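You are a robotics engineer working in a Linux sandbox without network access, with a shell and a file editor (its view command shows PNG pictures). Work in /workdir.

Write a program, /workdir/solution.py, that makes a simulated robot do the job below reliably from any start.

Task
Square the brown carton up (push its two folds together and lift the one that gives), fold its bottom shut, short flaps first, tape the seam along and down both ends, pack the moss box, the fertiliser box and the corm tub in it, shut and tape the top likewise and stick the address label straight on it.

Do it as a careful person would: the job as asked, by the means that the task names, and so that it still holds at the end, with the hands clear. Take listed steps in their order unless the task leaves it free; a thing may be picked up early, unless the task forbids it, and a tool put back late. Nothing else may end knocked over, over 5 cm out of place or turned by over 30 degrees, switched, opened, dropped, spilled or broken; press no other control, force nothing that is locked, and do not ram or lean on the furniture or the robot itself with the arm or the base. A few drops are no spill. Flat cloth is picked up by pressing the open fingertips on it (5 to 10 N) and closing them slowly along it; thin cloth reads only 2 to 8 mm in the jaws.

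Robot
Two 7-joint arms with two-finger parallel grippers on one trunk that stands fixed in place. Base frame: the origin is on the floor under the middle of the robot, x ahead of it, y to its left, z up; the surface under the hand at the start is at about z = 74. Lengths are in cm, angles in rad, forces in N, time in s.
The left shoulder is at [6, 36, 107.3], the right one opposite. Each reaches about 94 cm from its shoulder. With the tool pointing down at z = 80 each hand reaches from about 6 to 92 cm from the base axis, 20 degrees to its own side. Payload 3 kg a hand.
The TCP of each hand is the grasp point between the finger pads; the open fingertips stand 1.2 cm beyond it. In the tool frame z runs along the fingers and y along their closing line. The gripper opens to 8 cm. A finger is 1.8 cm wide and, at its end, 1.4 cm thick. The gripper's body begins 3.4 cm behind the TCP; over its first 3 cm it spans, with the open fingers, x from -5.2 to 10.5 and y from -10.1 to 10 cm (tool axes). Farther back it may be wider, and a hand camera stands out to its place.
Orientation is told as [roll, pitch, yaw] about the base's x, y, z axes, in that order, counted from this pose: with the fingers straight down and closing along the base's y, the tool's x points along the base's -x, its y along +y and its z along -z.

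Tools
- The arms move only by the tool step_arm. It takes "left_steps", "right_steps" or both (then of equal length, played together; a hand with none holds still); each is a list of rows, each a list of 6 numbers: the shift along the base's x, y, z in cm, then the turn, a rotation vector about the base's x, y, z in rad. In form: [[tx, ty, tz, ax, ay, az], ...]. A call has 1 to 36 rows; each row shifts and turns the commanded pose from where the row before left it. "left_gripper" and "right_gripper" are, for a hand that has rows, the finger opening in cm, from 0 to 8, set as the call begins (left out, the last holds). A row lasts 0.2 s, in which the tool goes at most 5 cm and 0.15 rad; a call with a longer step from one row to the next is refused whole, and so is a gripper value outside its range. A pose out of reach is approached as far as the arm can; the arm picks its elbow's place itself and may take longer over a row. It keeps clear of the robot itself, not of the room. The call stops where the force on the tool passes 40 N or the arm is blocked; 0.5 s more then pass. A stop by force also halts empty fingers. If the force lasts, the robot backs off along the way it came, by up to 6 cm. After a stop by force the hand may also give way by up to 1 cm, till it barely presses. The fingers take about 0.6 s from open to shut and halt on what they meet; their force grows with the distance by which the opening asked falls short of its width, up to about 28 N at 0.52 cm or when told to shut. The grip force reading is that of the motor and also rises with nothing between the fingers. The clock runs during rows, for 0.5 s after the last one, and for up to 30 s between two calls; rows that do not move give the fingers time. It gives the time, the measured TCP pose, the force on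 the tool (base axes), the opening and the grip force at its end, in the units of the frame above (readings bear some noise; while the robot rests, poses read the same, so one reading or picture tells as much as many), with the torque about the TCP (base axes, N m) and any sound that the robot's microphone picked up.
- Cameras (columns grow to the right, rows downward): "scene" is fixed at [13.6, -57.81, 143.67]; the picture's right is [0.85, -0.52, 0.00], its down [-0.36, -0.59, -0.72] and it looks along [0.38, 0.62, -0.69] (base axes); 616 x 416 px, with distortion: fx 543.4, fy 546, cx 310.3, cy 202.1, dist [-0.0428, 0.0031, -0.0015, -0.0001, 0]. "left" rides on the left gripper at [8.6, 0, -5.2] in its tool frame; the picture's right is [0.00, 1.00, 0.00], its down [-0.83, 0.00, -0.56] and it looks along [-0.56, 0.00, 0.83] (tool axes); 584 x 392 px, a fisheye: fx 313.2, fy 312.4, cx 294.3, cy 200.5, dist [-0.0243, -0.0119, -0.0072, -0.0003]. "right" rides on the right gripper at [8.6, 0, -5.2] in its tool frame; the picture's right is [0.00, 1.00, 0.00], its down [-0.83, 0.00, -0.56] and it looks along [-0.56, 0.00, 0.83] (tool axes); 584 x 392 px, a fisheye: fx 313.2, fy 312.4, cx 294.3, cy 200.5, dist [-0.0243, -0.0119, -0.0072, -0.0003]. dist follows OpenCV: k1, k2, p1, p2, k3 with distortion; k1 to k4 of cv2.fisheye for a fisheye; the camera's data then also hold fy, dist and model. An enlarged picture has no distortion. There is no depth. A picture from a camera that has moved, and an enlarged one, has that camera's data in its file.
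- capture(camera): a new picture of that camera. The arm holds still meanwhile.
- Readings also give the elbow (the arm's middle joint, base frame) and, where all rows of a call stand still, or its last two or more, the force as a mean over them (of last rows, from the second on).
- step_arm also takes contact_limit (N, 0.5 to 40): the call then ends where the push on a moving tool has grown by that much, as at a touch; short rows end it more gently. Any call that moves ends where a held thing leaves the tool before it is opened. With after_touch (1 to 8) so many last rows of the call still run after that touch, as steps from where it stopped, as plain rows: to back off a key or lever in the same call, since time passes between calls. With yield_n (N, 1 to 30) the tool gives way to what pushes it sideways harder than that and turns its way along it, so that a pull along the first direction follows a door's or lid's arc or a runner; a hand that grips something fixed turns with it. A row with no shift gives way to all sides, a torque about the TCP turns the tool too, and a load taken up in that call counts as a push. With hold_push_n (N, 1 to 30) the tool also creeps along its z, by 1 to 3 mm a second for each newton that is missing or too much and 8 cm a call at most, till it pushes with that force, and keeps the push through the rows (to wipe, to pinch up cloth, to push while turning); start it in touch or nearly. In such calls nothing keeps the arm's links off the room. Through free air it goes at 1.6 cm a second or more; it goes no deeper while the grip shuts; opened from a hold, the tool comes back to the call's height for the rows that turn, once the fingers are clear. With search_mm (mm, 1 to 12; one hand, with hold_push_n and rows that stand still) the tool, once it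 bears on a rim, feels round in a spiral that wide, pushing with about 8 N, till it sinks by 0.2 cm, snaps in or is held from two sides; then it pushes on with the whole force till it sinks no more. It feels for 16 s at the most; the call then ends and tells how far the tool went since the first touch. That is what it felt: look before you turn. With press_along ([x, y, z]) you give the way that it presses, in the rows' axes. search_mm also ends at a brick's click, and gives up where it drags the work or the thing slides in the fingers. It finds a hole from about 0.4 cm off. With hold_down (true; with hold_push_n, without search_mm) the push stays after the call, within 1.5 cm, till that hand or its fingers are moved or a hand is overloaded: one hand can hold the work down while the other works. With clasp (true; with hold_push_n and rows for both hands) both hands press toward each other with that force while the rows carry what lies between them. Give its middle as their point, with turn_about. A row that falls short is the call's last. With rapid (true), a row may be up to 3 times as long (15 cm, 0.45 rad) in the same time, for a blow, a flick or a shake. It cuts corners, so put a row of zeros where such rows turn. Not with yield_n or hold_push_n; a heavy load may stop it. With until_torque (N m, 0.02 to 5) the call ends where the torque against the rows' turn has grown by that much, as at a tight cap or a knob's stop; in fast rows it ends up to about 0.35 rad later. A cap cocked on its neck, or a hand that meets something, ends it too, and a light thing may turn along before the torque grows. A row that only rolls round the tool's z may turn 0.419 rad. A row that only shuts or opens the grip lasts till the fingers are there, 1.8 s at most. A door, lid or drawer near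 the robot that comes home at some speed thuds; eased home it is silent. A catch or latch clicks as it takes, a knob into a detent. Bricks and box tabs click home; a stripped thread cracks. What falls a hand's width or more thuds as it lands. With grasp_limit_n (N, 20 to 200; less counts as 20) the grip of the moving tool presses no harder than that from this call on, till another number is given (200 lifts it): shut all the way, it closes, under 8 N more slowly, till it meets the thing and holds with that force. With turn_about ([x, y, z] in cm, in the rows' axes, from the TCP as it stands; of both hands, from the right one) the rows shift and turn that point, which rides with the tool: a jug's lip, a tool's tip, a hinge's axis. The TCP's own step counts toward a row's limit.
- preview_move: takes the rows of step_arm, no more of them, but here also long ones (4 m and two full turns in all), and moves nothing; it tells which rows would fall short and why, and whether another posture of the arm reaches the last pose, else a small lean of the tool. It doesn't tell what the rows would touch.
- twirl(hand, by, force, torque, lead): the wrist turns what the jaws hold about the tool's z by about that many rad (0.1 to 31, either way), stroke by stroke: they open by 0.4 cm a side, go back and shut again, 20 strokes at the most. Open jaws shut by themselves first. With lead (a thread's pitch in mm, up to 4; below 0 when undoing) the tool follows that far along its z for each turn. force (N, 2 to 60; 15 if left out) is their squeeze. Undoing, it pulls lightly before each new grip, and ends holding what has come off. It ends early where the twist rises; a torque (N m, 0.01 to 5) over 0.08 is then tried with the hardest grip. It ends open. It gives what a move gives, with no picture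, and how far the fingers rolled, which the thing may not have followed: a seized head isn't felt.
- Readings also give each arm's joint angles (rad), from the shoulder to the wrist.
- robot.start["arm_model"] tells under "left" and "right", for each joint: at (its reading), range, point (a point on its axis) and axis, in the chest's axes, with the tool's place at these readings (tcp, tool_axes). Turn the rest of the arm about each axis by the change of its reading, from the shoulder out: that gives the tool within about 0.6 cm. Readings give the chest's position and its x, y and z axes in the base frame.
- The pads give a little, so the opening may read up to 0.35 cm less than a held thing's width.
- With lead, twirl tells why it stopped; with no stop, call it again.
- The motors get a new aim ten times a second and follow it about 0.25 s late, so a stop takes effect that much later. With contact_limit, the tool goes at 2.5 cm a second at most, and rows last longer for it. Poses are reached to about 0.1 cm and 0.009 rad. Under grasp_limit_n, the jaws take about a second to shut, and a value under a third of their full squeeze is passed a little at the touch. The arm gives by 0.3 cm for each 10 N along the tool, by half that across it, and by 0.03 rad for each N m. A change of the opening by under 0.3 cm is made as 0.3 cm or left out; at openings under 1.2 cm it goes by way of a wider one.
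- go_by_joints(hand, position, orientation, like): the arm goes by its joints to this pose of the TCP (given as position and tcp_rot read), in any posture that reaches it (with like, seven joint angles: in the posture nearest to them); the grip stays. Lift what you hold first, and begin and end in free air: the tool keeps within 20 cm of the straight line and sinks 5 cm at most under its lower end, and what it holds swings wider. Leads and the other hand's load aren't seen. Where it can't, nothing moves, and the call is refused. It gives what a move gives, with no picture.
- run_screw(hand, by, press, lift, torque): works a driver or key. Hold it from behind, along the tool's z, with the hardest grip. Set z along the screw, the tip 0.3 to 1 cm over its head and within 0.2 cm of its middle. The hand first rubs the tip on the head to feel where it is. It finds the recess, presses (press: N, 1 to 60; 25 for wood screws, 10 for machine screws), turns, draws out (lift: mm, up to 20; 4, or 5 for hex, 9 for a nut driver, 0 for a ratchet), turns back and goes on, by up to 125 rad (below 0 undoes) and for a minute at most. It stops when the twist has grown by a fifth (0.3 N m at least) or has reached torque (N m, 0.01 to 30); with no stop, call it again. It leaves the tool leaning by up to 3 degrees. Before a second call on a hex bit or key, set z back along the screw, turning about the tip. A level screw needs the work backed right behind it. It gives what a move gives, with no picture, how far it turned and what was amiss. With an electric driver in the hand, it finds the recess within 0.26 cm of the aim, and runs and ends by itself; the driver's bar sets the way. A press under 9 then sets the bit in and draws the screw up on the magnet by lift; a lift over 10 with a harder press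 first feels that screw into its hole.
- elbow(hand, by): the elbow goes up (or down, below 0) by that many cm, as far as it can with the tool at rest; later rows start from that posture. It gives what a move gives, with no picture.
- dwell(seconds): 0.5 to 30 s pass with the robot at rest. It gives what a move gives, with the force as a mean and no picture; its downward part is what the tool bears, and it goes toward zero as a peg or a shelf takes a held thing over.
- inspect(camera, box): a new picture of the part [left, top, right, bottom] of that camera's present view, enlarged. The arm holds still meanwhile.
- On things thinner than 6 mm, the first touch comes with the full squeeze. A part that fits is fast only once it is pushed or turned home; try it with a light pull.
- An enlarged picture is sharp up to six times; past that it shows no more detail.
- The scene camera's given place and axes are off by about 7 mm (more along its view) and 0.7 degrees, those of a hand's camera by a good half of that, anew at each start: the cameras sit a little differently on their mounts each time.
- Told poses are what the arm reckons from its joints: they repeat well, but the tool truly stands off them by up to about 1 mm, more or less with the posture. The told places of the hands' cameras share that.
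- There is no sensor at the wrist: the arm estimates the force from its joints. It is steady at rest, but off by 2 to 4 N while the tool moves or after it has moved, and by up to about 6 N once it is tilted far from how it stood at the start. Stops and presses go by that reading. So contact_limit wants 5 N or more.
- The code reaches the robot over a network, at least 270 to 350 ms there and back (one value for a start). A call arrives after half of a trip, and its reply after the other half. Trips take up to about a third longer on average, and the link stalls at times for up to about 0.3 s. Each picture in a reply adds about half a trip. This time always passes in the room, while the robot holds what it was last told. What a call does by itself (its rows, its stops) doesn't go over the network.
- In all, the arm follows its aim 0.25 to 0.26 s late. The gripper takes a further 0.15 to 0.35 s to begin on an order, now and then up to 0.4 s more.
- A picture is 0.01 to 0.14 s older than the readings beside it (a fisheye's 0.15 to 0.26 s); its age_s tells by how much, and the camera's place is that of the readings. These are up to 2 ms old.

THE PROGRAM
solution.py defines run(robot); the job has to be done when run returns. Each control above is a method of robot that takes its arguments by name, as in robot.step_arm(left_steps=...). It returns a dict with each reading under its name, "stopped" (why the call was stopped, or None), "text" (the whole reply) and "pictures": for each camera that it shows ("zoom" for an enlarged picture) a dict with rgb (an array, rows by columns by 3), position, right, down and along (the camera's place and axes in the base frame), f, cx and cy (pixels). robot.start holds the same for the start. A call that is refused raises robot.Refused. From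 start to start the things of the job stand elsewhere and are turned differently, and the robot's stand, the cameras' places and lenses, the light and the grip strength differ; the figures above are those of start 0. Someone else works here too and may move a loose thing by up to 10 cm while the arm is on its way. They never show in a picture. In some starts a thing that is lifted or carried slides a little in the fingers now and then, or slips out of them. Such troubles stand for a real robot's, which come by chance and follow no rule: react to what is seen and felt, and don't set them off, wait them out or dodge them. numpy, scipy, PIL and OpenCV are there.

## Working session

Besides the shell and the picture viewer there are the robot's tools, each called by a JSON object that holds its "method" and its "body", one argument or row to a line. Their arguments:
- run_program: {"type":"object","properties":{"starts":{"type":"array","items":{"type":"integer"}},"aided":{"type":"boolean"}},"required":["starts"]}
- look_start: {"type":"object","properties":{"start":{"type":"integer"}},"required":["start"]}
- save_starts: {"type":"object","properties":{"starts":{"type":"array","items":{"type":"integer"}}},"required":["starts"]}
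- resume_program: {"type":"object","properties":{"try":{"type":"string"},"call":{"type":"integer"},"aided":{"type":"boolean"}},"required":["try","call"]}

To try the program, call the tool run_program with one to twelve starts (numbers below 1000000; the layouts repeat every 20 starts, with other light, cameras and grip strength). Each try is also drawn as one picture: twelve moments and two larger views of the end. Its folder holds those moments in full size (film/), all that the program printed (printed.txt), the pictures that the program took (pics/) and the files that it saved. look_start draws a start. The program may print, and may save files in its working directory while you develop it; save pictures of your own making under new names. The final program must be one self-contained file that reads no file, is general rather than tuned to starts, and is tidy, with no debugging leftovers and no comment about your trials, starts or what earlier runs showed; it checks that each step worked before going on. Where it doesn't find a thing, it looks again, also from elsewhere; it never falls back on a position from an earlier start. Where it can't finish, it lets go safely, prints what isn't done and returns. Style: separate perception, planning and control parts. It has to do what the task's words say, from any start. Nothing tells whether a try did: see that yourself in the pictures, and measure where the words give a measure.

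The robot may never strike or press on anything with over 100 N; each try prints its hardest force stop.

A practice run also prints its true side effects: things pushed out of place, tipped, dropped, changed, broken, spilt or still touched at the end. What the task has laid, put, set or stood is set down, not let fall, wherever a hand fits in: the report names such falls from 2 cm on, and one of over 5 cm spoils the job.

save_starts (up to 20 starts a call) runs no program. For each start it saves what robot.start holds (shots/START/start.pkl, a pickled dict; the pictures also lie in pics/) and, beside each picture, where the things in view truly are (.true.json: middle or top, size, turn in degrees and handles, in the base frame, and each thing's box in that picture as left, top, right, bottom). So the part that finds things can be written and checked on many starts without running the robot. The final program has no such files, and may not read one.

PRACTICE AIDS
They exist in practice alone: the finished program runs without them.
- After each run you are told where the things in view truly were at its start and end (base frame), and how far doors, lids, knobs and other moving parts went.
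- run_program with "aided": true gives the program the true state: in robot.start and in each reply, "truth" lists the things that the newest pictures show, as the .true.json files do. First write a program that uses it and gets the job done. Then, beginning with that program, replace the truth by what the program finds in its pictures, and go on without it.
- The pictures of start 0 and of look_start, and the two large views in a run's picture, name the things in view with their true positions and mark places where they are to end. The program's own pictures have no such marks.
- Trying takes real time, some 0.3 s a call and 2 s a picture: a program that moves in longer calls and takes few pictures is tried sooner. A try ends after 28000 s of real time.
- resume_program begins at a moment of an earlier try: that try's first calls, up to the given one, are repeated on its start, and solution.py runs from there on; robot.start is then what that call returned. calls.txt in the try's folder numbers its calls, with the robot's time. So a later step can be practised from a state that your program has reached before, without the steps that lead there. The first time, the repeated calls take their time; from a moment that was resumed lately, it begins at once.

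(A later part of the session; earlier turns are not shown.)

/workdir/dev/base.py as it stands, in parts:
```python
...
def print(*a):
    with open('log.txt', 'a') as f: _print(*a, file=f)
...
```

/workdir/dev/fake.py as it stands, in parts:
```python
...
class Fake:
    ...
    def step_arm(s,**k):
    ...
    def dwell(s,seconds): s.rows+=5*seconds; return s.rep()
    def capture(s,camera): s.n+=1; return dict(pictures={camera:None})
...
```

```bash
cd /workdir && sed -n 1,188p src/44_job.py
```

```text
# ======================================================================================
# Control: the job
# ======================================================================================

UNKNOWN_BENCH = [upright_box(60, -10, 0, 80, 200, 17), upright_box(98, -10, 0, 50, 200, 27)]


class Job:
    """The steps of the job. Each looks before it acts, checks its result and raises Trouble if that is wrong."""

    def __init__(self, robot):
        self.hands = Hands(robot)
        self.planner = self.hands.planner
        self.eyes = Eyes(self.hands)
        self.world = None
        self.places, self.heights = {}, {}
        self.surveys = 0
        self.views = []
        self.states = []
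        self.held = self.lost = self.gun_home = None
        self.gun_longer = 0.0

    def note(self, **changes):
        self.world = replace(self.world, **changes)
        self.planner.boxes = self.world.boxes()

    def travel(self, hand, posture, *poses):
        self.hands.travel(hand, list(poses), POSTURE[posture])

    def travel_both(self, postures, *pairs):
        for k, hand in enumerate(HANDS):
            self.travel(hand, postures[k], *[pair[k] for pair in pairs])

    def park(self, *hands):
        for hand in hands:
            self.hands.park(hand, self.world.carton.y)

    # ---------------------------------------------------------------------------- looking

    def survey(self):
        self.planner.boxes = UNKNOWN_BENCH
        offset = 4 * self.surveys * heading(140 * self.surveys)
        self.surveys += 1
        self.world = find_world(self.eyes.survey(offset))
        self.note()

    def views_round(self, target, facing, azimuths, elevation=58, distance=38):
        """Views of the target by both hands, from so many degrees to either side of the way it is faced."""
        views = []
        self.park("right")
        for hand, sign in (("left", -1), ("right", 1)):
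            views += self.eyes.look(hand, *[viewpoint(target, facing + sign * azimuth, elevation, distance)
                                            for azimuth in azimuths])
            self.park(hand)
        for view in views:
            view.hide([box.widened().corners() for box in self.world.gun.boxes()])
        return views

    def look_at_flat(self):
        flat = self.world.carton
        for azimuths, distance in (((35,), 42), ((10, 70), 48)):
            views = self.views_round(flat.at(0, 0, TABLE), 0, azimuths, 62, distance)
            seen = fit_outline(views, "card", [flat], 28) or find_flat_carton(views)
            if seen:
                self.note(carton=seen)
                return seen
        raise Trouble("the flat carton was not found")

    def look_at_carton(self, *guesses):
        """Finds the carton in one of the guessed states; till then the hands keep clear of the first."""
        self.note(carton=guesses[0])
        for azimuths, distance in (((95, 35), 38), ((70, 10), 45)):
            self.views = self.views_round(guesses[0].middle, guesses[0].yaw + 90, azimuths, distance=distance)
            seen = find_carton(self.views, guesses)
            if seen:
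                self.note(carton=seen)
                return seen
        raise Trouble("the carton was not found as it should be")

    # ---------------------------------------------------------------------------- the goods

    def views_of(self, article, *viewpoints):
        views = self.eyes.look("left", *viewpoints)
        for view in views:
            view.hide(self.world.screens(article.top))
        return views

    def look_for_article(self, last):
        """Looks where the article was, then ever farther round that place; more views then tell how it rests."""
        for offset, azimuth in ((0 * X, -20), (0 * X, -90), (-8 * X + 8 * Y, 20),
                                (8 * X - 8 * Y, -40), (-10 * X - 10 * Y, 0)):
            views = self.views_of(last, viewpoint(last.at(0, 0, TABLE) + offset, azimuth, 62, 40))
            seen = views and find_article(views, last.name, True, near=last.values(), within=25.0,
                                          bench=self.world.bench)
            if seen:
                views += self.views_of(last, *[viewpoint(seen.at(0, 0, TABLE), side, 55, 32) for side in (50, -80)])
                seen = find_article(views, last.name, True, near=seen.values(), within=5.0) or seen
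                self.note(goods=self.world.having(seen).goods)
                return
        raise Trouble("the %s was not found" % last.name)

    def reach_for(self, grips):
        """Brings the left hand to 9 cm short of the first of the grips that it can reach."""
        for grip in grips[:12]:
            with suppress(NoWay):
                self.travel("left", "overhead", backed(grip.pose, 9), grip.pose)
                return grip
        raise Trouble("no grip can be reached")

    def close_in(self, name, pitches):
        """Lowers the open jaws round an article, by another grip if the hand lands on something."""
        hands, failed, hidden = self.hands, [], False
        for _ in range(8):
            article = self.world.goods[name]
            ranked = rank_grips(article, self.world.lacking(article).boxes(), pitches)
            grip = self.reach_for([grip for _, grip in ranked if not any(map(grip.resembles, failed))])
            seen = fit_outline(self.views_of(article), GOODS[name][0], [article], 9, PRINTED) or hidden and article
            if not seen:
                self.look_for_article(article)
                hidden = self.world.goods[name].near(article, 1.0, 360)
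                continue
            self.note(goods=self.world.having(seen).goods)
            if seen.near(article, 1.0, 8):
                turn = yawed(seen.yaw - article.yaw)
                grip.pose = seen.at(0, 0, 0) + turn @ (grip.pose[0] - article.at(0, 0, 0)), turn @ grip.pose[1]
                hands.go("left", backed(grip.pose, 4), step=2, grip=grip.opening)
                if not hands.go("left", grip.pose, step=0.5, contact_limit=9):
                    return seen, grip
                hands.go("left", backed(grip.pose, 9), step=1.5)
                failed.append(grip)
        raise Trouble("the jaws could not be set round the %s" % name)

    def take(self, name, pitches=PITCHES):
        """Picks an article up with the left hand; gives it and the grip."""
        hands = self.hands
        self.park("right")
        article, grip = self.close_in(name, pitches)
        hands.grip("left", 0, grasp_limit_n=20)
        if abs(hands.opening("left") - grip.width) > 0.6:
            hands.grip("left", grip.opening)
            self.lost = article
            raise Trouble("the %s is not in the jaws" % name)
        self.note(goods=self.world.lacking(article).goods)
        self.held, self.planner.load["left"] = (article, grip), grip.load(article)
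        hands.go("left", backed(grip.pose, 2), step=0.7)
        hands.go("left", backed(grip.pose, 9), step=2.5)
        return article, grip

    def let_go_of(self, grip):
        if self.hands.opening("left") < grip.width - 0.6:
            raise Trouble("the load has left the jaws")
        self.hands.grip("left", min(8.0, grip.width + 1.2))
        self.held, self.planner.load["left"] = None, NO_LOAD

    def set_down(self, article, grip):
        """Puts the held article on the table as given."""
        ranked = rank_grips(article, self.world.boxes(), (grip.pitch,))
        pose = self.reach_for([option for _, option in ranked if option.width == grip.width]).pose
        self.hands.go("left", backed(pose, 1.5), step=2)
        self.hands.go("left", backed(pose, 0.05), step=0.3, contact_limit=8)
        self.let_go_of(grip)
        self.note(goods=self.world.having(article).goods)
        self.hands.go("left", backed(pose, 9), step=2)

    # ---------------------------------------------------------------------------- squaring

    def lay_out(self):
        """Chooses the places to work in and clears them."""
        self.planner.boxes = self.world.fixed_boxes()
        for stage in (BOTTOM, TURNING, TOP):
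            self.places[stage] = choose_work_place(self.planner, self.world, stage)
        track = choose_squaring_track(self.planner, self.world)
        self.places[SQUARING] = FlatCarton(*track[-1])
        self.note()
        occupied = np.vstack([*at_places(DRAG_BALLS, track)]
                             + [stage.occupied(place) for stage, place in self.places.items()])
        for spot in clearing_moves(self.planner, self.world, occupied, replace(self.places[TOP], flaps=(SPREAD, SHUT))):
            self.set_down(spot, self.take(spot.name)[1])

    def place_flat(self):
        goal = self.places[SQUARING]
        for _ in range(3):
            flat = self.look_at_flat()
            if flat.near(goal, 1.5, 5):
                return flat
            self.slide([FlatCarton(*place) for place in drag_track(self.world, goal.values())[0]])
        raise Trouble("the flat carton could not be slid into place")
```

```bash
cd /workdir && cat src/34_layout.py
```

```text
# ======================================================================================
# Planning: where on the bench to work
# ======================================================================================

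@dataclass
class Stroke:
    """Poses that one hand goes through, for trying a place out."""
    hand: str
    posture: str
    poses: list
    load: np.ndarray = field(default_factory=lambda: np.zeros((0, 4)))

    def balls(self):
        tool = np.vstack([PALM_BALLS, finger_balls(5.0), self.load])
        return np.vstack([placed(tool, pose) for pose in self.poses])


def paired(left, right, pairs):
    return [Stroke(hand, posture, [pair[k] for pair in pairs])
            for k, (hand, posture) in enumerate(zip(HANDS, (left, right)))]


def squaring_strokes(flat):
    """Groups of strokes; those of one group go on at the same time."""
    pairs, lying = opening_pairs(flat, 33.0), squared(flat)
    return [paired("flat left", "flat right", [fold_pair(flat, 1, 0.25)] + pairs[4::2]),
            [Stroke("right", "flat right", [wall_arc(flat, 33.0, 135)])],
            [Stroke("left", "stand up", [backed(stand_pose(lying, lying, 0), back) for back in (5, 0)])]]


def closing_strokes(carton):
    tape = [tape_poses(carton, part)
            for part in (TAPE_START + TAPE_ALONG[:1], TAPE_ALONG[1:] + TAPE_OVER[2::2] + TAPE_DOWN[-1:])]
    return [[Stroke("left", "hold shut", [seam_holder(carton, 0)]), Stroke("right", "tape", tape[0], GUN_BALLS)],
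            [Stroke("left", "hold shut", holder_change(carton)), Stroke("right", "tape", tape[0][-1:], GUN_BALLS)],
            [Stroke("left", "hold shut", [end_holder(carton, 0)]), Stroke("right", "tape", tape[1], GUN_BALLS)],
            paired("end left", "end right", [short_flap_pair(carton, *at) for at in ((-25, 3, 60), (120, 3, 46))]),
            [Stroke("left", "near side", [near_flap_pose(carton, angle) for angle in (-60, 0, 94)]),
             Stroke("right", "far side",
                    [short_flap_holder(carton, 0)] + [far_flap_pose(carton, a) for a in (-57, 97)])]]


def standing_stroke(carton, parts):
    poses = [stand_pose(carton, carton, part) for part in parts]
    return Stroke("left", "stand up", poses + [backed(poses[-1], 4)])


def bottom_strokes(carton):
    pairs = [clasp_pair(carton, carton, part, width) for part, width in ((0, 12), (0, 10), (0.25, 10))]
    return closing_strokes(carton) + [paired("clasp left", "clasp right", pairs), [standing_stroke(carton, (1,))]]


def turning_strokes(lying):
    pairs = [clasp_pair(lying, lying, part, width, 0.3) for part, width in ((0.5, 10), (0.75, 10), (1, 10), (1, 12))]
    upright = replace(lying, stance="upright")
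    return [paired("clasp left", "clasp right", pairs),
            [Stroke("left", "stand up",
                    [backed(stand_pose(lying, upright, 0), 5), stand_pose(lying, upright, 0.25, 2)])]]


def filling_strokes(carton):
    spot = label_spot(carton)
    return [[standing_stroke(carton, (0.5, 0.75, 1))],
            paired("spread left", "far side", [spread_pair(carton, angle) for angle in (22, -40, -100)]),
            [Stroke("left", "pack, camera left", [pack_pose(carton, 4, z) for z in (100, 80)])],
            [Stroke("left", "pack, camera right", [pack_pose(carton, -4, z) for z in (100, 80)])],
            [Stroke("left", "lay label", [label_lay(spot)])],
            [Stroke("right", "press label", [label_press(spot, 2.9, 0)])]]


def with_wider_links(balls):
    """The robot keeps each arm's links somewhat farther from the other arm than their outline asks for."""
    balls[:PALM, 3] += 1.2
    return balls


def reach_merit(planner, groups):
    """The least comfort of the arms over the groups of strokes."""
    least, loads = 9.0, dict(planner.load)
    for group in groups:
        outlines = []
        for stroke in group:
            planner.load[stroke.hand] = stroke.load
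            track, merit = planner.follow(stroke.hand, stroke.poses, vec(*POSTURE[stroke.posture]))
            least = min(least, merit)
            if track:
                outlines.append([with_wider_links(planner.balls(stroke.hand, q)) for q in track])
        if len(outlines) == 2:
            left, right = outlines
            pairs = zip(left, right) if len(left) == len(right) else product(left, right)
            least = min(least, *[gap_between(*pair) - 1 for pair in pairs])
        if least < -20:
            break
    planner.load = loads
    return least


def at_places(balls, places):
    """Balls given in a thing's own axes, for each place (x, y, yaw)."""
    c, s = np.cos(np.radians(places[:, 2:])), np.sin(np.radians(places[:, 2:]))
    x, y, z, radius = balls.T
    return np.stack(np.broadcast_arrays(places[:, :1] + c * x - s * y, places[:, 1:2] + s * x + c * y, z, radius), -1)


def gaps_at(balls, places, boxes):
    """For each place: the gap from the balls to the boxes, which are less sure sideways than in height."""
    boxes = [box.widened() for box in boxes]
    top = max(box.corners()[:, 2].max() for box in boxes)
    balls = balls[balls[:, 2] - balls[:, 3] < top + 4]
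    if len(balls) == 0:
        return np.full(len(places), 99.0)
    return np.concatenate([gap_to_boxes(at_places(balls, part), boxes)
                           for part in np.array_split(places, len(places) // 100 + 1)])


def slab_balls(length, width, z):
    """Points that cover a level rectangle."""
    xs, ys = [np.linspace(-size / 2, size / 2, int(size / 2.5) + 2) for size in (length, width)]
    points = level_grid(xs, ys, z).reshape(-1, 3)
    return np.c_[points, np.zeros(len(points))]


class Stage:
    """A part of the job that is done in one place: its strokes and the room that the carton takes."""

    def __init__(self, thing, strokes, body, footprint, packed=False):
        self.thing, self.strokes, self.footprint = thing, strokes, footprint
        own = [stroke for group in strokes(thing(0, 0, 0)) for stroke in group]
        self.bare = np.vstack([body] + [stroke.balls() for stroke in own if len(stroke.load) == 0])
        self.all = np.vstack([self.bare] + [stroke.balls() for stroke in own if len(stroke.load)])
        self.beside_goods = body if packed else self.all

    def room(self, world, places):
        """For each place: the gap to what cannot be put aside, less any overhang of the table's edge."""
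        support = world.bench.inside(at_places(self.footprint, places)).min(axis=1)
        gaps = [gaps_at(self.all, places, [box]) for box in world.fixed_boxes()]
        return np.minimum.reduce(gaps + [gaps_at(self.bare, places, world.gun.boxes()), support])

    def roominess(self, world, places):
        """For each place: the worth of its room, less something for each of the goods that is in the way."""
        in_way = sum(gaps_at(self.beside_goods, places, article.boxes()) < GOODS_GAP
                     for article in world.goods.values())
        return ease(self.room(world, places)) - CROWDING * in_way

    def reach(self, planner, place):
        return ease(reach_merit(planner, self.strokes(self.thing(*place))))

    def occupied(self, thing):
        return at_places(self.beside_goods, thing.values()[None, :3])[0]


GOODS_GAP, CROWDING = 0.5, 1.0
SQUARING = Stage(FlatCarton, squaring_strokes, slab_balls(FlatCarton.LENGTH, FlatCarton.WIDTH, TABLE + 0.6),
                 slab_balls(FlatCarton.LENGTH, 9, TABLE))
BOTTOM = Stage(lambda x, y, yaw: Carton(x, y, yaw, "on flaps"), bottom_strokes,
               slab_balls(21, 15, TABLE + 1), slab_balls(21, 15, TABLE))
TURNING = Stage(lambda x, y, yaw: Carton(x, y, yaw, "lying", (OPEN, SHUT)), turning_strokes,
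                slab_balls(21, 22, TABLE + 1), slab_balls(21, 12, TABLE))
TOP = Stage(lambda x, y, yaw: Carton(x, y, yaw, "upright"),
            lambda carton: closing_strokes(carton) + filling_strokes(carton),
            np.vstack([slab_balls(23, 27, TABLE + height) for height in (1, 8)]), slab_balls(21, 15, TABLE), True)


def place_grid(world, yaws):
    """Places between the gun and the feeder, and how much each strays from the handiest one."""
    xs, ys = np.arange(36.0, 68, 1.5), np.arange(world.gun.y + 18, world.feeder.y - 15, 1.5)
    places = np.stack(np.meshgrid(xs, ys, yaws), -1).reshape(-1, 3)
    return places, (((places - [51, -18, -91]) / [9, 14, 12]) ** 2).sum(axis=1)


def best_place(places, scores, correction, trials=500):
    """(score, place) for the best place after a correction (never above zero) that is costly to work out."""
    best, top = None, -np.inf
    for k in np.argsort(-scores)[:trials]:
        if scores[k] > top + 0.1:
            score = scores[k] + correction(places[k])
            if score > top:
                best, top = places[k], score
    return top, best


def ease(gap):
    """Worth of a gap: each cm counts for much while it is tight and for nothing once it is ample."""
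    return np.interp(gap, [-20, 0.3, 1.1, 3.0], [-90, -2.0, -0.35, 0.0])


def choose_work_place(planner, world, stage):
    places, stray = place_grid(world, np.arange(-106.0, -70, 5))
    return stage.thing(*best_place(places, stage.roominess(world, places) - stray, partial(stage.reach, planner))[1])


def worth_moving(planner, world, stage, goal):
    """Whether the stage would be much easier with the standing carton at the goal, and the hands can take it there."""
    places = np.array([world.carton.values()[:3], goal.values()[:3]])
    here, there = stage.roominess(world, places) + [stage.reach(planner, place) for place in places]
    if here > there - 0.8:
        return False
    groups = [paired("end left", "end right", [carry_pair(stage.thing(*place), width) for width in (12.5, 10)])
              for place in places]
    hands = np.vstack([stroke.balls() for group in groups for stroke in group])
    return gap_to_boxes(hands, replace(world, carton=None).boxes()) > 0.3 and reach_merit(planner, groups) > -0.3


DRAG_BALLS = np.vstack([slab_balls(FlatCarton.LENGTH, FlatCarton.WIDTH, TABLE + 0.6)] + [
    Stroke(hand, "", [pose]).balls() for hand, pose in zip(HANDS, drag_pair(FlatCarton(0, 0, 0), 0))])


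def drag_track(world, goal):
    """Places through which the flat carton is best slid to the goal, and the worth of that way."""
    start, fixed = world.carton.values(), world.fixed_boxes() + world.gun.boxes()
    if np.allclose(start, goal):
        return start[None], 0.0
    vias = [np.r_[start[:2] + reach * heading(way)[:2], start[2] + part * (goal[2] - start[2])]
            for reach in (4, 8) for way in range(0, 360, 45) for part in (0, 0.5)]
    options = []
    for via in [(start + goal) / 2] + vias:
        track = np.vstack([np.linspace(start, via, 7), np.linspace(via, goal, 7)[1:]])
        gaps = gaps_at(DRAG_BALLS, track, fixed)
        support = world.bench.inside(at_places(SQUARING.footprint, track)).min(axis=1)
        squeeze = min(0.0, (gaps[1:] - np.minimum(gaps[0] + 0.3 * np.arange(1, 13), 1.5)).min())
        overhang = min(0.0, support.min() - min(support[0], 0.0))
        in_way = sum(gaps_at(DRAG_BALLS, track, a.boxes()).min() < GOODS_GAP for a in world.goods.values())
        length = np.linalg.norm(np.diff(track[:, :2], axis=0), axis=1).sum()
        options.append((2 * squeeze + overhang - 0.5 * CROWDING * in_way - 0.02 * length - 0.4, len(options), track))
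    worth, _, track = max(options)
    return track, worth


def choose_squaring_track(planner, world):
    """The way of the flat carton to where it is squared; a single place if it can stay."""
    places, stray = place_grid(world, np.arange(-106.0, -60, 5))
    here = world.carton.values()
    places, stray = np.vstack([here, places]), np.r_[(((here - [51, -18, -91]) / [9, 14, 12]) ** 2).sum(), stray]
    scores = SQUARING.roominess(world, places) - 0.4 * stray
    scores[0] += 0.4

    def correction(place):
        return SQUARING.reach(planner, place) + min(0.0, drag_track(world, place)[1] + 0.4)
    return drag_track(world, best_place(places, scores, correction)[1])[0]


GRIP_DEPTH, PITCHES = 1.3, (0, 20, 35)


@dataclass
class Grip:
    """How an article is held: the tool's pose, the width between the jaws and how far the hand leans back."""
    pose: tuple
    width: float
    pitch: float

    @property
    def opening(self):
        return min(8.0, self.width + 2.4)

    def resembles(self, other):
        shift, turn = self.pose[0] - other.pose[0], turn_between(self.pose[1], other.pose[1])
        return np.linalg.norm(shift) < 2 and np.linalg.norm(turn) < math.radians(14)

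    def load(self, article):
        """The held article as balls in the tool's axes."""
        length, height = max(article.size[:2]), article.size[2]
        radius = math.hypot(min(article.size[:2]), height) / 2
        reach = max(0.0, length / 2 - radius + 0.5) * (Y if self.width == length else X)
        middle = (TIP - GRIP_DEPTH + height / 2) * Z
        return np.array(row_of_balls(middle - reach, middle + reach, radius, 3))


def grip_options(article, pitches):
    """(drawback, grip) for the ways in which the left hand can take the article from above."""
    if article.round:
        ways = [(yaw, article.size[1], 0.0) for yaw in range(0, 360, 30)]
    else:
        ways = [(article.yaw + turn, article.size[1], 0.0) for turn in (0, 180)]
        ways += [(article.yaw + turn, article.size[0], 1.3) for turn in (90, 270) if article.size[0] < 7.2]
    for (yaw, width, drawback), roll, pitch in product(ways, (0, -6, 6, -12, 12), pitches):
        tool = rotation(heading(yaw), roll) @ rotation(heading(yaw - 90), pitch) @ axes_zx(-Z, heading(yaw))
        pose = article.at(0, 0, article.top - GRIP_DEPTH) - TIP * tool[:, 2], tool
        yield drawback + abs(roll) / 10 + math.sqrt(pitch) / 1.5 + abs(wrap(yaw - 165)) / 300, Grip(pose, width, pitch)


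def hand_gap(pose, boxes, opening=4.5):
    return float(gap_to_boxes(placed(np.vstack([PALM_BALLS, finger_balls(opening)]), pose), boxes))


def rank_grips(article, boxes, pitches=(0,)):
    """(worth, grip) for each grip among the boxes, the best first."""
    boxes = [box.widened() for box in boxes]
    ranked = [(ease(2 * hand_gap(grip.pose, boxes, grip.opening) + 0.5) - drawback, grip)
              for drawback, grip in grip_options(article, pitches)]
    return sorted(ranked, key=lambda option: -option[0])


def grip_worth(article, boxes, pitches=(0,)):
    return rank_grips(article, boxes, pitches)[0][0]


def spots_for(planner, world, article):
    """The places within the left hand's reach where the article can stand on the table."""
    xs, ys = np.arange(24.0, 80), np.arange(world.feeder.y - 36, world.feeder.y + 14)
    places = np.stack(np.meshgrid(xs, ys, [0] if article.round else np.arange(0, 180, 30)), -1).reshape(-1, 3)
    places = places[np.linalg.norm(places[:, :2] - planner.arms["left"].points[0][:2], axis=1) < 77]
    foot = slab_balls(*article.size[:2], TABLE + 1)
    on_table = world.bench.inside(at_places(foot, places)).min(axis=1) > 1.0
    return places[on_table & (gaps_at(foot, places, world.lacking(article).boxes()) > 0.5)]


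def packing_worth(world, ready):
    """How easy the goods are to grip, each in its turn, beside the carton that is ready for packing."""
    worth, world = 0.0, replace(world, carton=ready)
    for article in [world.goods[name] for name in GOODS if name in world.goods]:
        world = world.lacking(article)
        worth += grip_worth(article, world.boxes())
    return worth


def clearance_worth(article, occupied):
    return ease(2 * float(gap_to_boxes(occupied, [article.boxes()[0].widened()])))


def best_spot(planner, world, article, occupied, ready):
    """The article where it best waits, clear of the occupied balls; that may be where it is."""
    low, boxes = occupied[occupied[:, 2] - occupied[:, 3] < article.top + 2], world.lacking(article).boxes()
    staying = clearance_worth(article, low) + packing_worth(world, ready)
    taking, grip = rank_grips(article, boxes, PITCHES)[0]
    if staying > taking - 1.5 + packing_worth(world.lacking(article), ready):
        return article
    places = spots_for(planner, world, article)
    scores = vec(*[clearance_worth(article.moved(place), low) for place in places])
    scores += taking - 1.5 - np.linalg.norm(places[:, :2] - article.values()[:2], axis=1) / 40

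    def correction(place):
        spot = article.moved(place)
        return grip_worth(spot, boxes, (grip.pitch,)) + packing_worth(world.having(spot), ready)
    worth, place = best_place(places, scores, correction, 150)
    return article.moved(place) if worth > staying else article


def open_spot(planner, world, article, pitch):
    """The held article where a leaning hand can put it down and an upright one take it again."""
    places, boxes = spots_for(planner, world, article), world.boxes()
    room = gaps_at(np.array([[0, 0, article.top + 2, 0]]), places, boxes)
    scores = np.minimum(room, 10) / 3 - np.linalg.norm(places[:, :2] - article.values()[:2], axis=1) / 40

    def correction(place):
        return sum(grip_worth(article.moved(place), boxes, (lean,)) for lean in (pitch, 0))
    return article.moved(best_place(places, scores, correction, 150)[1])


def clearing_moves(planner, world, occupied, ready):
    """The goods that have to be set aside, at their new spots, in the order that leaves them the most room."""
    plans = []
    for order in permutations(world.goods.values()):
        state, moves = world, []
        for article in order:
            spot = best_spot(planner, state, article, occupied, ready)
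            if spot is not article:
                state, moves = state.having(spot), moves + [spot]
        worth = packing_worth(state, ready)
        worth += sum(clearance_worth(article, occupied) for article in state.goods.values())
        plans.append((worth - len(moves), -len(plans), moves))
        if worth > -4:
            break
    return max(plans)[-1]
```

```bash
cd /workdir && ls runs/104_start193/pics | head -60 | tr '\n' ' '; cat dev/lib.py | head -30; cat src/40_hands.py
```

```text
000_left.json 000_left.png 000_right.json 000_right.png 000_scene.json 000_scene.png 004_left.json 004_left.png 006_left.json 006_left.png 009_left.json 009_left.png 011_left.json 011_left.png 014_left.json 014_left.png 016_right.json 016_right.png 018_right.json 018_right.png 021_right.json 021_right.png 023_right.json 023_right.png 026_right.json 026_right.png 030_left.json 030_left.png 045_left.json 045_left.png 047_left.json 047_left.png 050_left.json 050_left.png 053_left.json 053_left.png 055_left.json 055_left.png 059_left.json 059_left.png 061_left.json 061_left.png 064_left.json 064_left.png 066_left.json 066_left.png 068_left.json 068_left.png 072_left.json 072_left.png 074_left.json 074_left.png 077_left.json 077_left.png 079_left.json 079_left.png 081_left.json 081_left.png 085_left.json 085_left.png import pickle,sys,time,glob,os,json
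for f in sorted(glob.glob('/workdir/src/*.py')): exec(compile(open(f).read(),f,'exec'))
np.set_printoptions(precision=2,suppress=True,linewidth=200)
def survey(s):
    shots,T=pickle.load(open(f'/workdir/runs/059_start{s}/survey.pkl','rb')); return [Shot(**x) for x in shots],T
SS=[0,1,2,8,13,14,17,19]
def tile(ims,cols,sc=1,out='/tmp/a.png'):
    ims=[cv2.resize(i if i.ndim==3 else np.dstack([i]*3),None,fx=sc,fy=sc,interpolation=cv2.INTER_AREA) for i in ims]
    h=max(i.shape[0] for i in ims); w=max(i.shape[1] for i in ims)
    ims=[np.pad(i,((0,h-i.shape[0]),(0,w-i.shape[1]),(0,0))) for i in ims]
    while len(ims)%cols: ims.append(ims[0]*0)
    cv2.imwrite(out,np.vstack([np.hstack(ims[i:i+cols]) for i in range(0,len(ims),cols)])[:,:,::-1])
def sviews(s):
    shots,T=survey(s)
    if not os.path.exists(f'/tmp/mm{s}.pkl'): pickle.dump(find_mounts(shots),open(f'/tmp/mm{s}.pkl','wb'))
    m=pickle.load(open(f'/tmp/mm{s}.pkl','rb')); tt={h:table_tints([x for x in shots if x.hand==h]) for h in HANDS}
    return [View(x,m[x.hand],tt[x.hand]) for x in shots],T
def err(th,c,yaw,per=180):
    if th is None: return '      NONE      '
    d=vec(th.x,th.y,0)-c; e=heading(yaw); return '%5.2f %5.2f %4.1f'%(d@e,d@across(e),wrap(th.yaw-yaw,per))
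def start(s): return pickle.load(open(f'/workdir/shots/{s}/start.pkl','rb'))
def why(P,hand,poses,seed,partner):
    arm=P.arms[hand]; q=vec(*seed)
    for pose in poses:
        q=arm.solve(pose,q)
        if q is None: print('   none'); return
        b=P.balls(hand,q)
        def am(a,c,o1=0,o2=0):
            d=np.linalg.norm(a[:,None,:3]-c[None,:,:3],axis=2)-a[:,None,3]-c[None,:,3]; i,j=np.unravel_index(d.argmin(),d.shape); return '%.1f(%d,%d)'%(d.min(),i+o1,j+o2)
        print('   ',q,'room %.2f'%arm.room(q),am(b[24:],b[:9],24),am(b[24:40],b[9:17],24,9),am(b[43:],b[9:19],43,9),am(b[12:],P.pedestals,12),'arms',am(b,partner) if partner is not None else '')
# ======================================================================================
# Control: the hands
# ======================================================================================

class Hands:
    """Moves the two arms and keeps their latest readings."""

    def __init__(self, robot):
        self.robot = robot
        self.reading = robot.start
        self.planner = Planner(robot.start)
        self.aim = {hand: self.pose(hand) for hand in HANDS}
        self.sounds = []

    def pose(self, hand):
        turn = Rotation.from_euler("xyz", self.reading[hand + "_tcp_rot"]).as_matrix()
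        return vec(*self.reading[hand + "_position"]), turn @ TOOL_DOWN

    def joints(self, hand):
        return vec(*self.reading[hand + "_joint angles"])

    def force(self, hand):
        return vec(*self.reading[hand + "_ft_force"])

    def opening(self, hand):
        return self.reading[hand + "_opening"]

    def balls(self, hand):
        return self.planner.balls(hand, self.joints(hand))

    def _note(self, reply):
        self.reading = reply
        for hand in HANDS:
            self.planner.opening[hand] = self.opening(hand)
        for line in reply["text"].splitlines():
            if line.startswith("heard:"):
                self.sounds += [word.strip() for word in line[len("heard:"):].split(",")]

    def wait(self, seconds):
        self._note(self.robot.dwell(seconds=seconds))

    def _rows(self, paths, step, turn):
        rows = {hand: [] for hand in paths}
        paths = {hand: [self.aim[hand]] + path for hand, path in paths.items()}
        for i in range(max(map(len, paths.values())) - 1):
            legs = {}
            for hand, path in paths.items():
                a, b = path[min(i, len(path) - 1)], path[min(i + 1, len(path) - 1)]
                legs[hand] = np.r_[b[0] - a[0], turn_between(a[1], b[1])]
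            size = max(max(np.linalg.norm(leg[:3]) / step, np.linalg.norm(leg[3:]) / turn) for leg in legs.values())
            count = max(1, math.ceil(size - 1e-6))
            for hand, leg in legs.items():
                rows[hand] += [(leg / count).tolist()] * count
        return rows

    def move(self, paths, step=4.0, turn=0.13, grip=None, **options):
        """Plays {hand: poses} together; step (cm) and turn (rad) are the most for one row.

        With a contact_limit it tells whether the hand touched something.
        """
        rows = self._rows(paths, step, turn)
        if grip is not None:
            options.update({hand + "_gripper": grip for hand in paths})
        for first in range(0, len(next(iter(rows.values()))), 36):
            steps = {hand + "_steps": rows[hand][first:first + 36] for hand in rows}
            self._note(self.robot.step_arm(**steps, **options))
            if self.reading["stopped"]:
                self.aim.update({hand: self.pose(hand) for hand in paths})
                if "contact_limit" in options:
                    return True
                raise Trouble("a move was stopped: " + self.reading["stopped"])
        for hand, path in paths.items():
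            self.aim[hand], (position, axes) = path[-1], self.pose(hand)
            give = 1.2 + np.linalg.norm(self.force(hand)) / 15
            twist = np.linalg.norm(turn_between(axes, path[-1][1]))
            if np.linalg.norm(position - path[-1][0]) > give or twist > 0.1:
                self.aim[hand] = self.pose(hand)
                raise Trouble("the %s hand fell short of its aim" % hand)
        return False

    def go(self, hand, *poses, **options):
        return self.move({hand: list(poses)}, **options)

    def both(self, *pairs, **options):
        """Plays (left pose, right pose) pairs."""
        return self.move({hand: [pair[k] for pair in pairs] for k, hand in enumerate(HANDS)}, **options)

    def grip(self, hand, opening, **options):
        self.go(hand, *[self.aim[hand]] * 6, grip=opening, **options)

    def travel(self, hand, poses, posture):
        """Goes round all obstacles to the first pose, in a posture that suits the poses after it too."""
        start = self.joints(hand)
        for q in self.planner.way(hand, start, poses, [vec(*posture), start], self.balls(other(hand))):
            self._swing(hand, q)
        if np.linalg.norm(self.aim[hand][0] - poses[0][0]) > 0.8:
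            self.go(hand, poses[0])

    def park(self, hand, y):
        """Takes the hand up and to its own side of y; the right shoulder also turns out of the left wrist's way."""
        if hand == "left":
            pose, posture = (vec(38, y + 33, 112), TOOL_DOWN), POSTURE["overhead"]
        else:
            pose, posture = self.planner.arms[hand].pose(POSTURE["parked right"]), POSTURE["parked right"]
        if np.linalg.norm(self.aim[hand][0] - pose[0]) > 3:
            self.travel(hand, [pose], posture)

    def withdraw(self, hand):
        """Gently takes the hand off whatever it touches and lifts it, as far as that goes."""
        for back, up in ((2.5, 1), (3, 6), (0, 10)):
            self.aim[hand] = self.pose(hand)
            if self.aim[hand][0][2] < 104:
                with suppress(Trouble):
                    self.go(hand, shifted(backed(self.aim[hand], back), up * Z), step=0.5, contact_limit=20)

    def _swing(self, hand, q):
        arm = self.planner.arms[hand]
        position, axes = arm.pose(q)
        angles = Rotation.from_matrix(axes @ TOOL_DOWN.T).as_euler("xyz")
        try:
            self._note(self.robot.go_by_joints(hand=hand, position=position.tolist(),
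                                               orientation=angles.tolist(), like=q.tolist()))
        except self.robot.Refused:
            start = self.joints(hand)
            count = int(np.abs(q - start).max() / 0.12) + 2
            self.go(hand, *[arm.pose(between) for between in np.linspace(start, q, count)[1:]])
            return
        self.aim[hand] = self.pose(hand)
        if self.reading["stopped"]:
            raise Trouble("a move was stopped: " + self.reading["stopped"])

    def shoot(self, hand):
        """A picture from the hand's camera, with what is needed to place it."""
        picture = self.robot.capture(camera=hand)["pictures"][hand]
        return Shot(hand, picture, self.pose(hand), self.opening(hand), self.balls(other(hand)))


class Eyes:
    """Takes the hand cameras to viewpoints and turns their pictures into views."""

    def __init__(self, hands):
        self.hands = hands
        self.mounts, self.tables = {}, {}

    def _shots(self, hand, viewpoints):
        shots = []
        for pose in viewpoints:
            try:
                self.hands.travel(hand, [pose], POSTURE["overhead"])
            except NoWay:
                continue
            shots.append(self.hands.shoot(hand))
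        return shots

    def _view(self, shot):
        return View(shot, self.mounts[shot.hand], self.tables[shot.hand])

    def survey(self, offset):
        """Views of the whole bench, which also tell how the cameras sit and how they show the table."""
        viewpoints = {hand: [shifted(pose, offset) for pose in survey_viewpoints(hand)] for hand in HANDS}
        self.hands.travel("right", viewpoints["right"][-1:], POSTURE["overhead"])
        shots = {"left": self._shots("left", viewpoints["left"]),
                 "right": self._shots("right", viewpoints["right"][::-1])}
        if min(map(len, shots.values())) < 3:
            raise Trouble("the bench could not be looked over")
        self.mounts = find_mounts(shots["left"] + shots["right"])
        self.tables = {hand: table_tints(shots[hand]) for hand in HANDS}
        return [self._view(shot) for hand in HANDS for shot in shots[hand]]

    def look(self, hand, *viewpoints):
        """Views from those of the viewpoints that can be reached; without any, from where the hand is."""
        shots = self._shots(hand, viewpoints) if viewpoints else [self.hands.shoot(hand)]
        return [self._view(shot) for shot in shots]
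```

```bash
cd /workdir && python3 -c "
import cv2,numpy as np
d='runs/104_start193/'
fs=[d+'pics/030_left.png',d+'pics/045_left.png',d+'film/03_63s.png',d+'film/04_75s.png']
ims=[cv2.resize(cv2.imread(f),(584,392)) for f in fs]
cv2.imwrite('/tmp/a.png',np.vstack([np.hstack(ims[:2]),np.hstack(ims[2:])]))
"; sed -n 336,378p src/44_job.py; sed -n 660,751p src/44_job.py
```

```text
        spread = carton.with_flaps(*carton.flaps[0][:2], *SPREAD[2:])
        if max(self.look_at_carton(spread, carton).flaps[0][2:]) > -35:
            raise Trouble("the long flaps do not stay spread")

    def is_packed(self, name):
        """Whether the article's colour shows inside the carton, from over its own half or the other one."""
        carton, along = self.world.carton, PACKING[name]
        inside = patch(carton.at(0, 0, max(pile_top(self.heights, along) - 1, 78)), 9 * carton.along, 5.5 * carton.side)
        least = 0.012 if name == "corm tub" else 0.03
        for half, posture in sorted(((3, "pack, camera left"), (-3, "pack, camera right")),
                                    key=lambda way: -way[0] * along):
            self.travel("left", posture, pack_pose(carton, half, 100))
            if coloured_share(self.eyes.look("left"), GOODS[name][0], inside) > least:
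                return True
        return False

    def pack(self, name):
        if name not in self.world.goods:
            return
        hands, carton, along = self.hands, self.carton_in_place(), PACKING[name]
        article, grip = self.take(name)
        if grip.pitch:
            self.set_down(open_spot(self.planner, self.world, article, grip.pitch), grip)
            article, grip = self.take(name, pitches=(0,))
        self.heights[name] = article.size[2]
        inward, low = -np.sign(along), max(79.9, pile_top(self.heights, along) + TIP - GRIP_DEPTH + 0.1)
        self.travel("left", "pack, camera left" if along > 0 else "pack, camera right",
                    pack_pose(carton, along + inward, 100), pack_pose(carton, along, low))
        hands.go("left", pack_pose(carton, along + inward, 92), step=3)
        over = max(83.5, low + 1.5)
        way = [(along + inward / 2, over + 1.5), (along, over), (along, min(over, low + 2.5))]
        hands.go("left", *[pack_pose(carton, *at) for at in way], step=1)
        hands.go("left", pack_pose(carton, along, low), step=0.3, contact_limit=25)
        self.let_go_of(grip)
        hands.go("left", pack_pose(carton, along + inward / 2, 86), step=1)
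        hands.go("left", pack_pose(carton, along + inward, 100), step=3)
        if not self.is_packed(name):
            self.lost = replace(article, x=carton.x, y=carton.y)
            raise Trouble("the %s is not seen in the carton" % name)

    # ---------------------------------------------------------------------------- closing

    def fold_short_flaps(self):

    # ---------------------------------------------------------------------------- after trouble

    def free_right_hand(self):
        if self.world and self.world.gun is None:
            if self.hands.opening("right") > GUN_WIDTH - 0.6:
                self.put_gun_back()
            else:
                x, y, _ = self.hands.aim["right"][0]
                self.planner.load["right"] = NO_LOAD
                self.note(gun=replace(self.gun_home, x=x, y=y))

    def free_left_hand(self):
        if self.held:
            article, grip = self.held
            if self.hands.opening("left") > grip.width - 0.6:
                self.set_down(article, grip)
            else:
                x, y, _ = self.hands.aim["left"][0]
                self.lost, self.held, self.planner.load["left"] = replace(article, x=x, y=y), None, NO_LOAD
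                self.hands.grip("left", 8)

    def get_clear(self):
        """Takes the hands off the work and puts down what they hold, as far as that goes."""
        for hand, free in (("right", self.free_right_hand), ("left", self.free_left_hand)):
            self.hands.aim[hand] = self.hands.pose(hand)
            with suppress(Trouble):
                if self.planner.load[hand] is NO_LOAD and self.hands.opening(hand) < 2.4:
                    self.hands.grip(hand, 3)
            self.hands.withdraw(hand)
            with suppress(Trouble):
                free()

    def take_stock(self):
        """Finds the carton in one of the states that the step may have left it in, and whatever was dropped."""
        self.free_right_hand()
        self.free_left_hand()
        if self.states and isinstance(self.states[0], Carton):
            self.look_at_carton(*self.states)
        if self.lost:
            packing = isinstance(self.world.carton, Carton)
            if not (packing and self.is_packed(self.lost.name)):
                self.look_for_article(self.lost)
            self.lost = None

    def attempt(self, name, step, tries=6):
        """Runs the step till it has worked; tells whether it has."""
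        self.states = [self.world.carton] if self.world else []
        for count in range(tries):
            try:
                if count:
                    self.take_stock()
                step()
                return True
            except Trouble as trouble:
                print("Trouble while trying to %s: %s." % (name, trouble))
                self.get_clear()
        return False

    def leave(self):
        """Ends with open hands that are clear of everything."""
        for hand in HANDS if self.world else ():
            with suppress(Trouble):
                self.park(hand)
                if self.planner.load[hand] is NO_LOAD:
                    self.hands.grip(hand, 8)

    def steps(self):
        return [("look the bench over", self.survey),
                ("make room", self.lay_out),
                ("square the carton", self.square),
                ("stand it bottom up", self.stand_on_flaps),
                ("fold the bottom's short flaps", self.fold_short_flaps),
                ("fold the bottom's long flaps", self.fold_long_flaps),
                ("tape the bottom", self.tape),
                ("lay the carton down", self.lay_down),
                ("stand it upright", self.stand_upright),
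                ("spread the top's long flaps", self.spread_flaps),
                *[("pack the " + name, partial(self.pack, name)) for name in GOODS],
                ("fold the top's short flaps", self.fold_short_flaps),
                ("fold the top's long flaps", self.fold_long_flaps),
                ("tape the top", self.tape),
                ("stick the label on", self.stick_label)]


def run(robot):
    job = Job(robot)
    steps = job.steps()
    while steps and job.attempt(*steps[0]):
        steps.pop(0)
    job.leave()
    print("Not done: %s." % "; ".join(name for name, _ in steps) if steps else "The job is done.")
```

View /tmp/a.png

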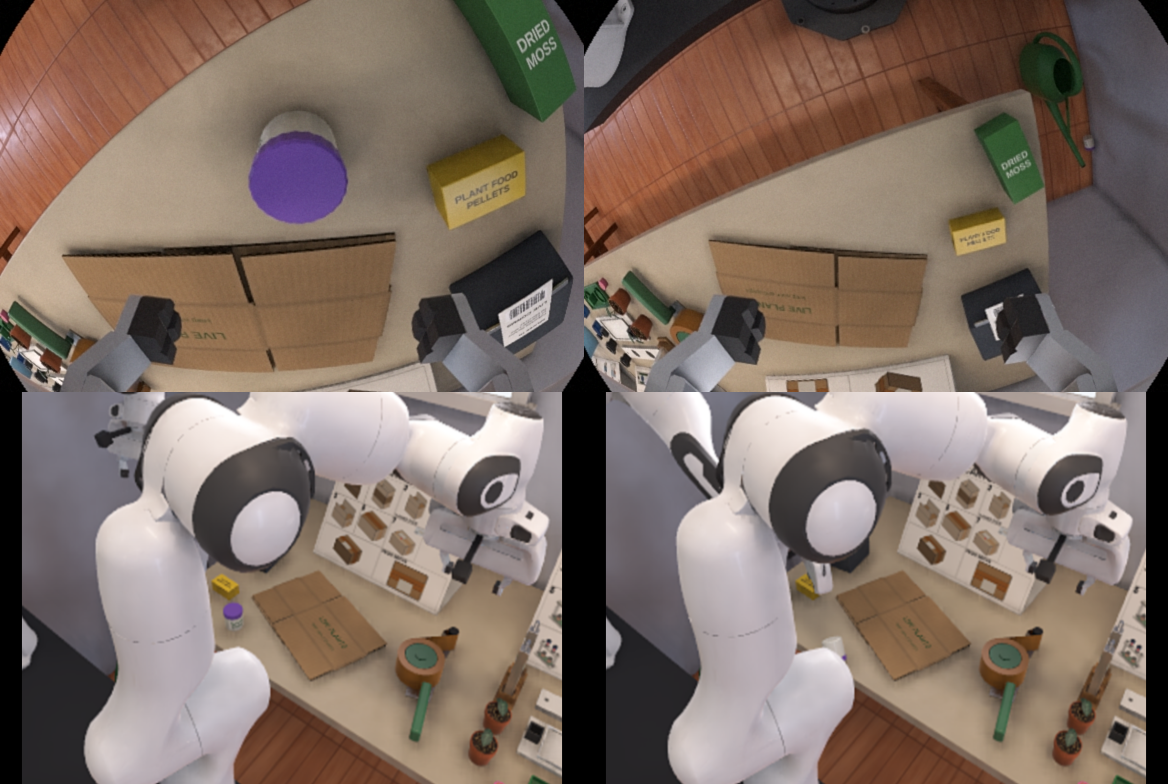

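```bash
cd /workdir && cat > solution.py <<'EOF'
import numpy as np
def show(r, tag):
    t=[(x['name'],x.get('middle')) for x in r.get('truth',[]) if 'corm' in x['name']] if isinstance(r.get('truth'),list) else None
    print(tag, r['t'], r['left_position'], r['left_tcp_rot'], r['left_opening'], r['left_grip_force'], r['left_ft_force'], r['stopped'] if 'stopped' in r else '', t)
def run(robot):
    show(robot.start,'start')
    r=robot.capture(camera='left'); show(r,'cap')
    print([x for x in r['truth'] if 'corm' in str(x)])
    for k in range(6):
        r=robot.step_arm(left_steps=[[0,0,0.7,0,0,0]]*2); show(r,'lift')
        r=robot.capture(camera='left'); show(r,'cap')
EOF
```

```text
(no output)
```

{"method": "resume_program", "body": {
  "try": "104_start193",
  "call": 27,
  "aided": true
}}

```text
start 193: the program crashed; ended at 73 s after 1 calls; force stops 0; side effects: cp corms is still touched; picture: runs/105_start193/film.png
truly, at the start (base frame, cm): brown carton middle [63.2, -15.1, 74.2], turned -114.0 degrees; moss box middle [45.6, 11.8, 76.0], turned 103.0 degrees; brown carton inside top [59.6, -13.5, 80.8], turned -114.0 degrees; fertiliser box middle [54.6, 5.8, 75.5], turned 86.0 degrees; corm tub middle [46.7, -4.7, 76.6], turned -19.0 degrees; address label middle [67.5, 7.2, 81.5], turned -84.0 degrees; brown carton back bottom flap middle [50.6, -23.7, 75.0], turned to 0.0 degrees (shut 90.0, open 0.0); brown carton right bottom flap middle [49.5, -27.0, 74.4], turned to -0.0 degrees (shut 90.0, open 0.0); brown carton back wall middle [57.8, -26.9, 75.0], turned to 178.0 degrees (shut 90.0, open 0.0); brown carton right wall middle [56.3, -30.1, 74.4], turned to 2.0 degrees (shut 90.0, open 0.0); label feeder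 middle [71.5, 7.6, 77.7], turned -84.0 degrees; brown carton front bottom flap middle [56.0, -11.8, 74.2], turned to 0.0 degrees (shut 90.0, open 0.0); brown carton right top flap middle [63.2, -33.2, 74.4], turned to -0.0 degrees (shut 90.0, open 0.0); brown carton back top flap middle [65.0, -30.2, 75.0], turned to 0.0 degrees (shut 90.0, open 0.0); brown carton left bottom flap middle [57.8, -8.8, 74.8], turned to 0.0 degrees (shut 90.0, open 0.0); brown carton left wall middle [64.6, -11.9, 74.8], turned to 2.0 degrees (shut 90.0, open 0.0)
truly, at the end (base frame, cm): brown carton middle [63.2, -15.1, 74.2], turned -114.0 degrees; moss box middle [45.6, 11.8, 76.0], turned 103.0 degrees; brown carton inside top [59.6, -13.5, 80.8], turned -114.0 degrees; fertiliser box middle [54.6, 5.8, 75.5], turned 86.0 degrees; corm tub middle [46.6, -4.9, 76.6], turned -19.0 degrees; address label middle [67.5, 7.2, 81.5], turned -84.0 degrees; brown carton left bottom flap middle [57.8, -8.8, 74.8], turned to 0.0 degrees (shut 90.0, open 0.0); brown carton front bottom flap middle [56.0, -11.8, 74.2], turned to 0.0 degrees (shut 90.0, open 0.0); brown carton back bottom flap middle [50.6, -23.7, 75.0], turned to 0.0 degrees (shut 90.0, open 0.0); brown carton left wall middle [64.6, -11.9, 74.8], turned to 2.0 degrees (shut 90.0, open 0.0); brown carton right bottom flap middle [49.5, -27.0, 74.4], turned to -0.0 degrees (shut 90.0, open 0.0); brown carton back wall middle [57.8, -26.9, 75.0], turned to 178.0 degrees (shut 90.0, open 0.0); brown carton left top flap middle [71.4, -15.0, 74.8], turned to 0.0 degrees (shut 90.0, open 0.0); brown carton right wall middle [56.3, -30.1, 74.4], turned to 2.0 degrees (shut 90.0, open 0.0); brown carton front top flap middle [70.3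, -18.4, 74.2], turned to 0.0 degrees (shut 90.0, open 0.0); label feeder middle [71.5, 7.6, 77.7], turned -84.0 degrees
truly, parts that move: brown carton back bottom flap turns from 90 (shut) to 0 (open) degrees: 0 at the start, 0 to 0 on the way, 0 at the end; brown carton right bottom flap turns from 90 (shut) to 0 (open) degrees: -0 at the start, -0 to -0 on the way, -0 at the end; brown carton back wall turns from 90 (shut) to 0 (open) degrees: 178 at the start, 178 to 178 on the way, 178 at the end; brown carton right wall turns from 90 (shut) to 0 (open) degrees: 2 at the start, 2 to 2 on the way, 2 at the end; brown carton front bottom flap turns from 90 (shut) to 0 (open) degrees: 0 at the start, 0 to 0 on the way, 0 at the end; brown carton right top flap turns from 90 (shut) to 0 (open) degrees: -0 at the start, -0 to -0 on the way, -0 at the end; brown carton back top flap turns from 90 (shut) to 0 (open) degrees: 0 at the start, 0 to 0 on the way, 0 at the end; brown carton left bottom flap turns from 90 (shut) to 0 (open) degrees: 0 at the start, 0 to 0 on the way, 0 at the end
start 72.6 [46.59, -4.9, 79.1] [-0.002, -0.001, -0.529] 4.95 20.5 [1.8, -0.4, 0.7] None [('corm tub', None)]
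Traceback (most recent call last):
  File "solution.py", line 7, in run
    r=robot.capture(camera='left'); show(r,'cap')
                                    ~~~~^^^^^^^^^
  File "solution.py", line 4, in show
    print(tag, r['t'], r['left_position'], r['left_tcp_rot'], r['left_opening'], r['left_grip_force'], r['left_ft_force'], r['stopped'] if 'stopped' in r else '', t)
               ~^^^^^
KeyError: 't'
```

```bash
cd /workdir && cat > solution.py <<'EOF'
import numpy as np
def show(r, tag):
    print(tag, r['t'], r['left_position'], r['left_opening'], r['left_grip_force'], r['left_ft_force'], r.get('stopped'), [l for l in r['text'].splitlines() if 'heard' in l])
def run(robot):
    r=robot.start
    r=robot.step_arm(left_steps=[[0,0,0,0,0,0]]*2,left_gripper=r['left_opening']-0.3); show(r,'set')
    r=robot.step_arm(left_steps=[[0,0,0.667,0,0,0]]*3); show(r,'lift')
    r=robot.step_arm(left_steps=[[0,0,2.333,0,0,0]]*3); show(r,'lift')
    r=robot.dwell(seconds=3); show(r,'wait')
    robot.capture(camera='left')
EOF
```

```text
(no output)
```

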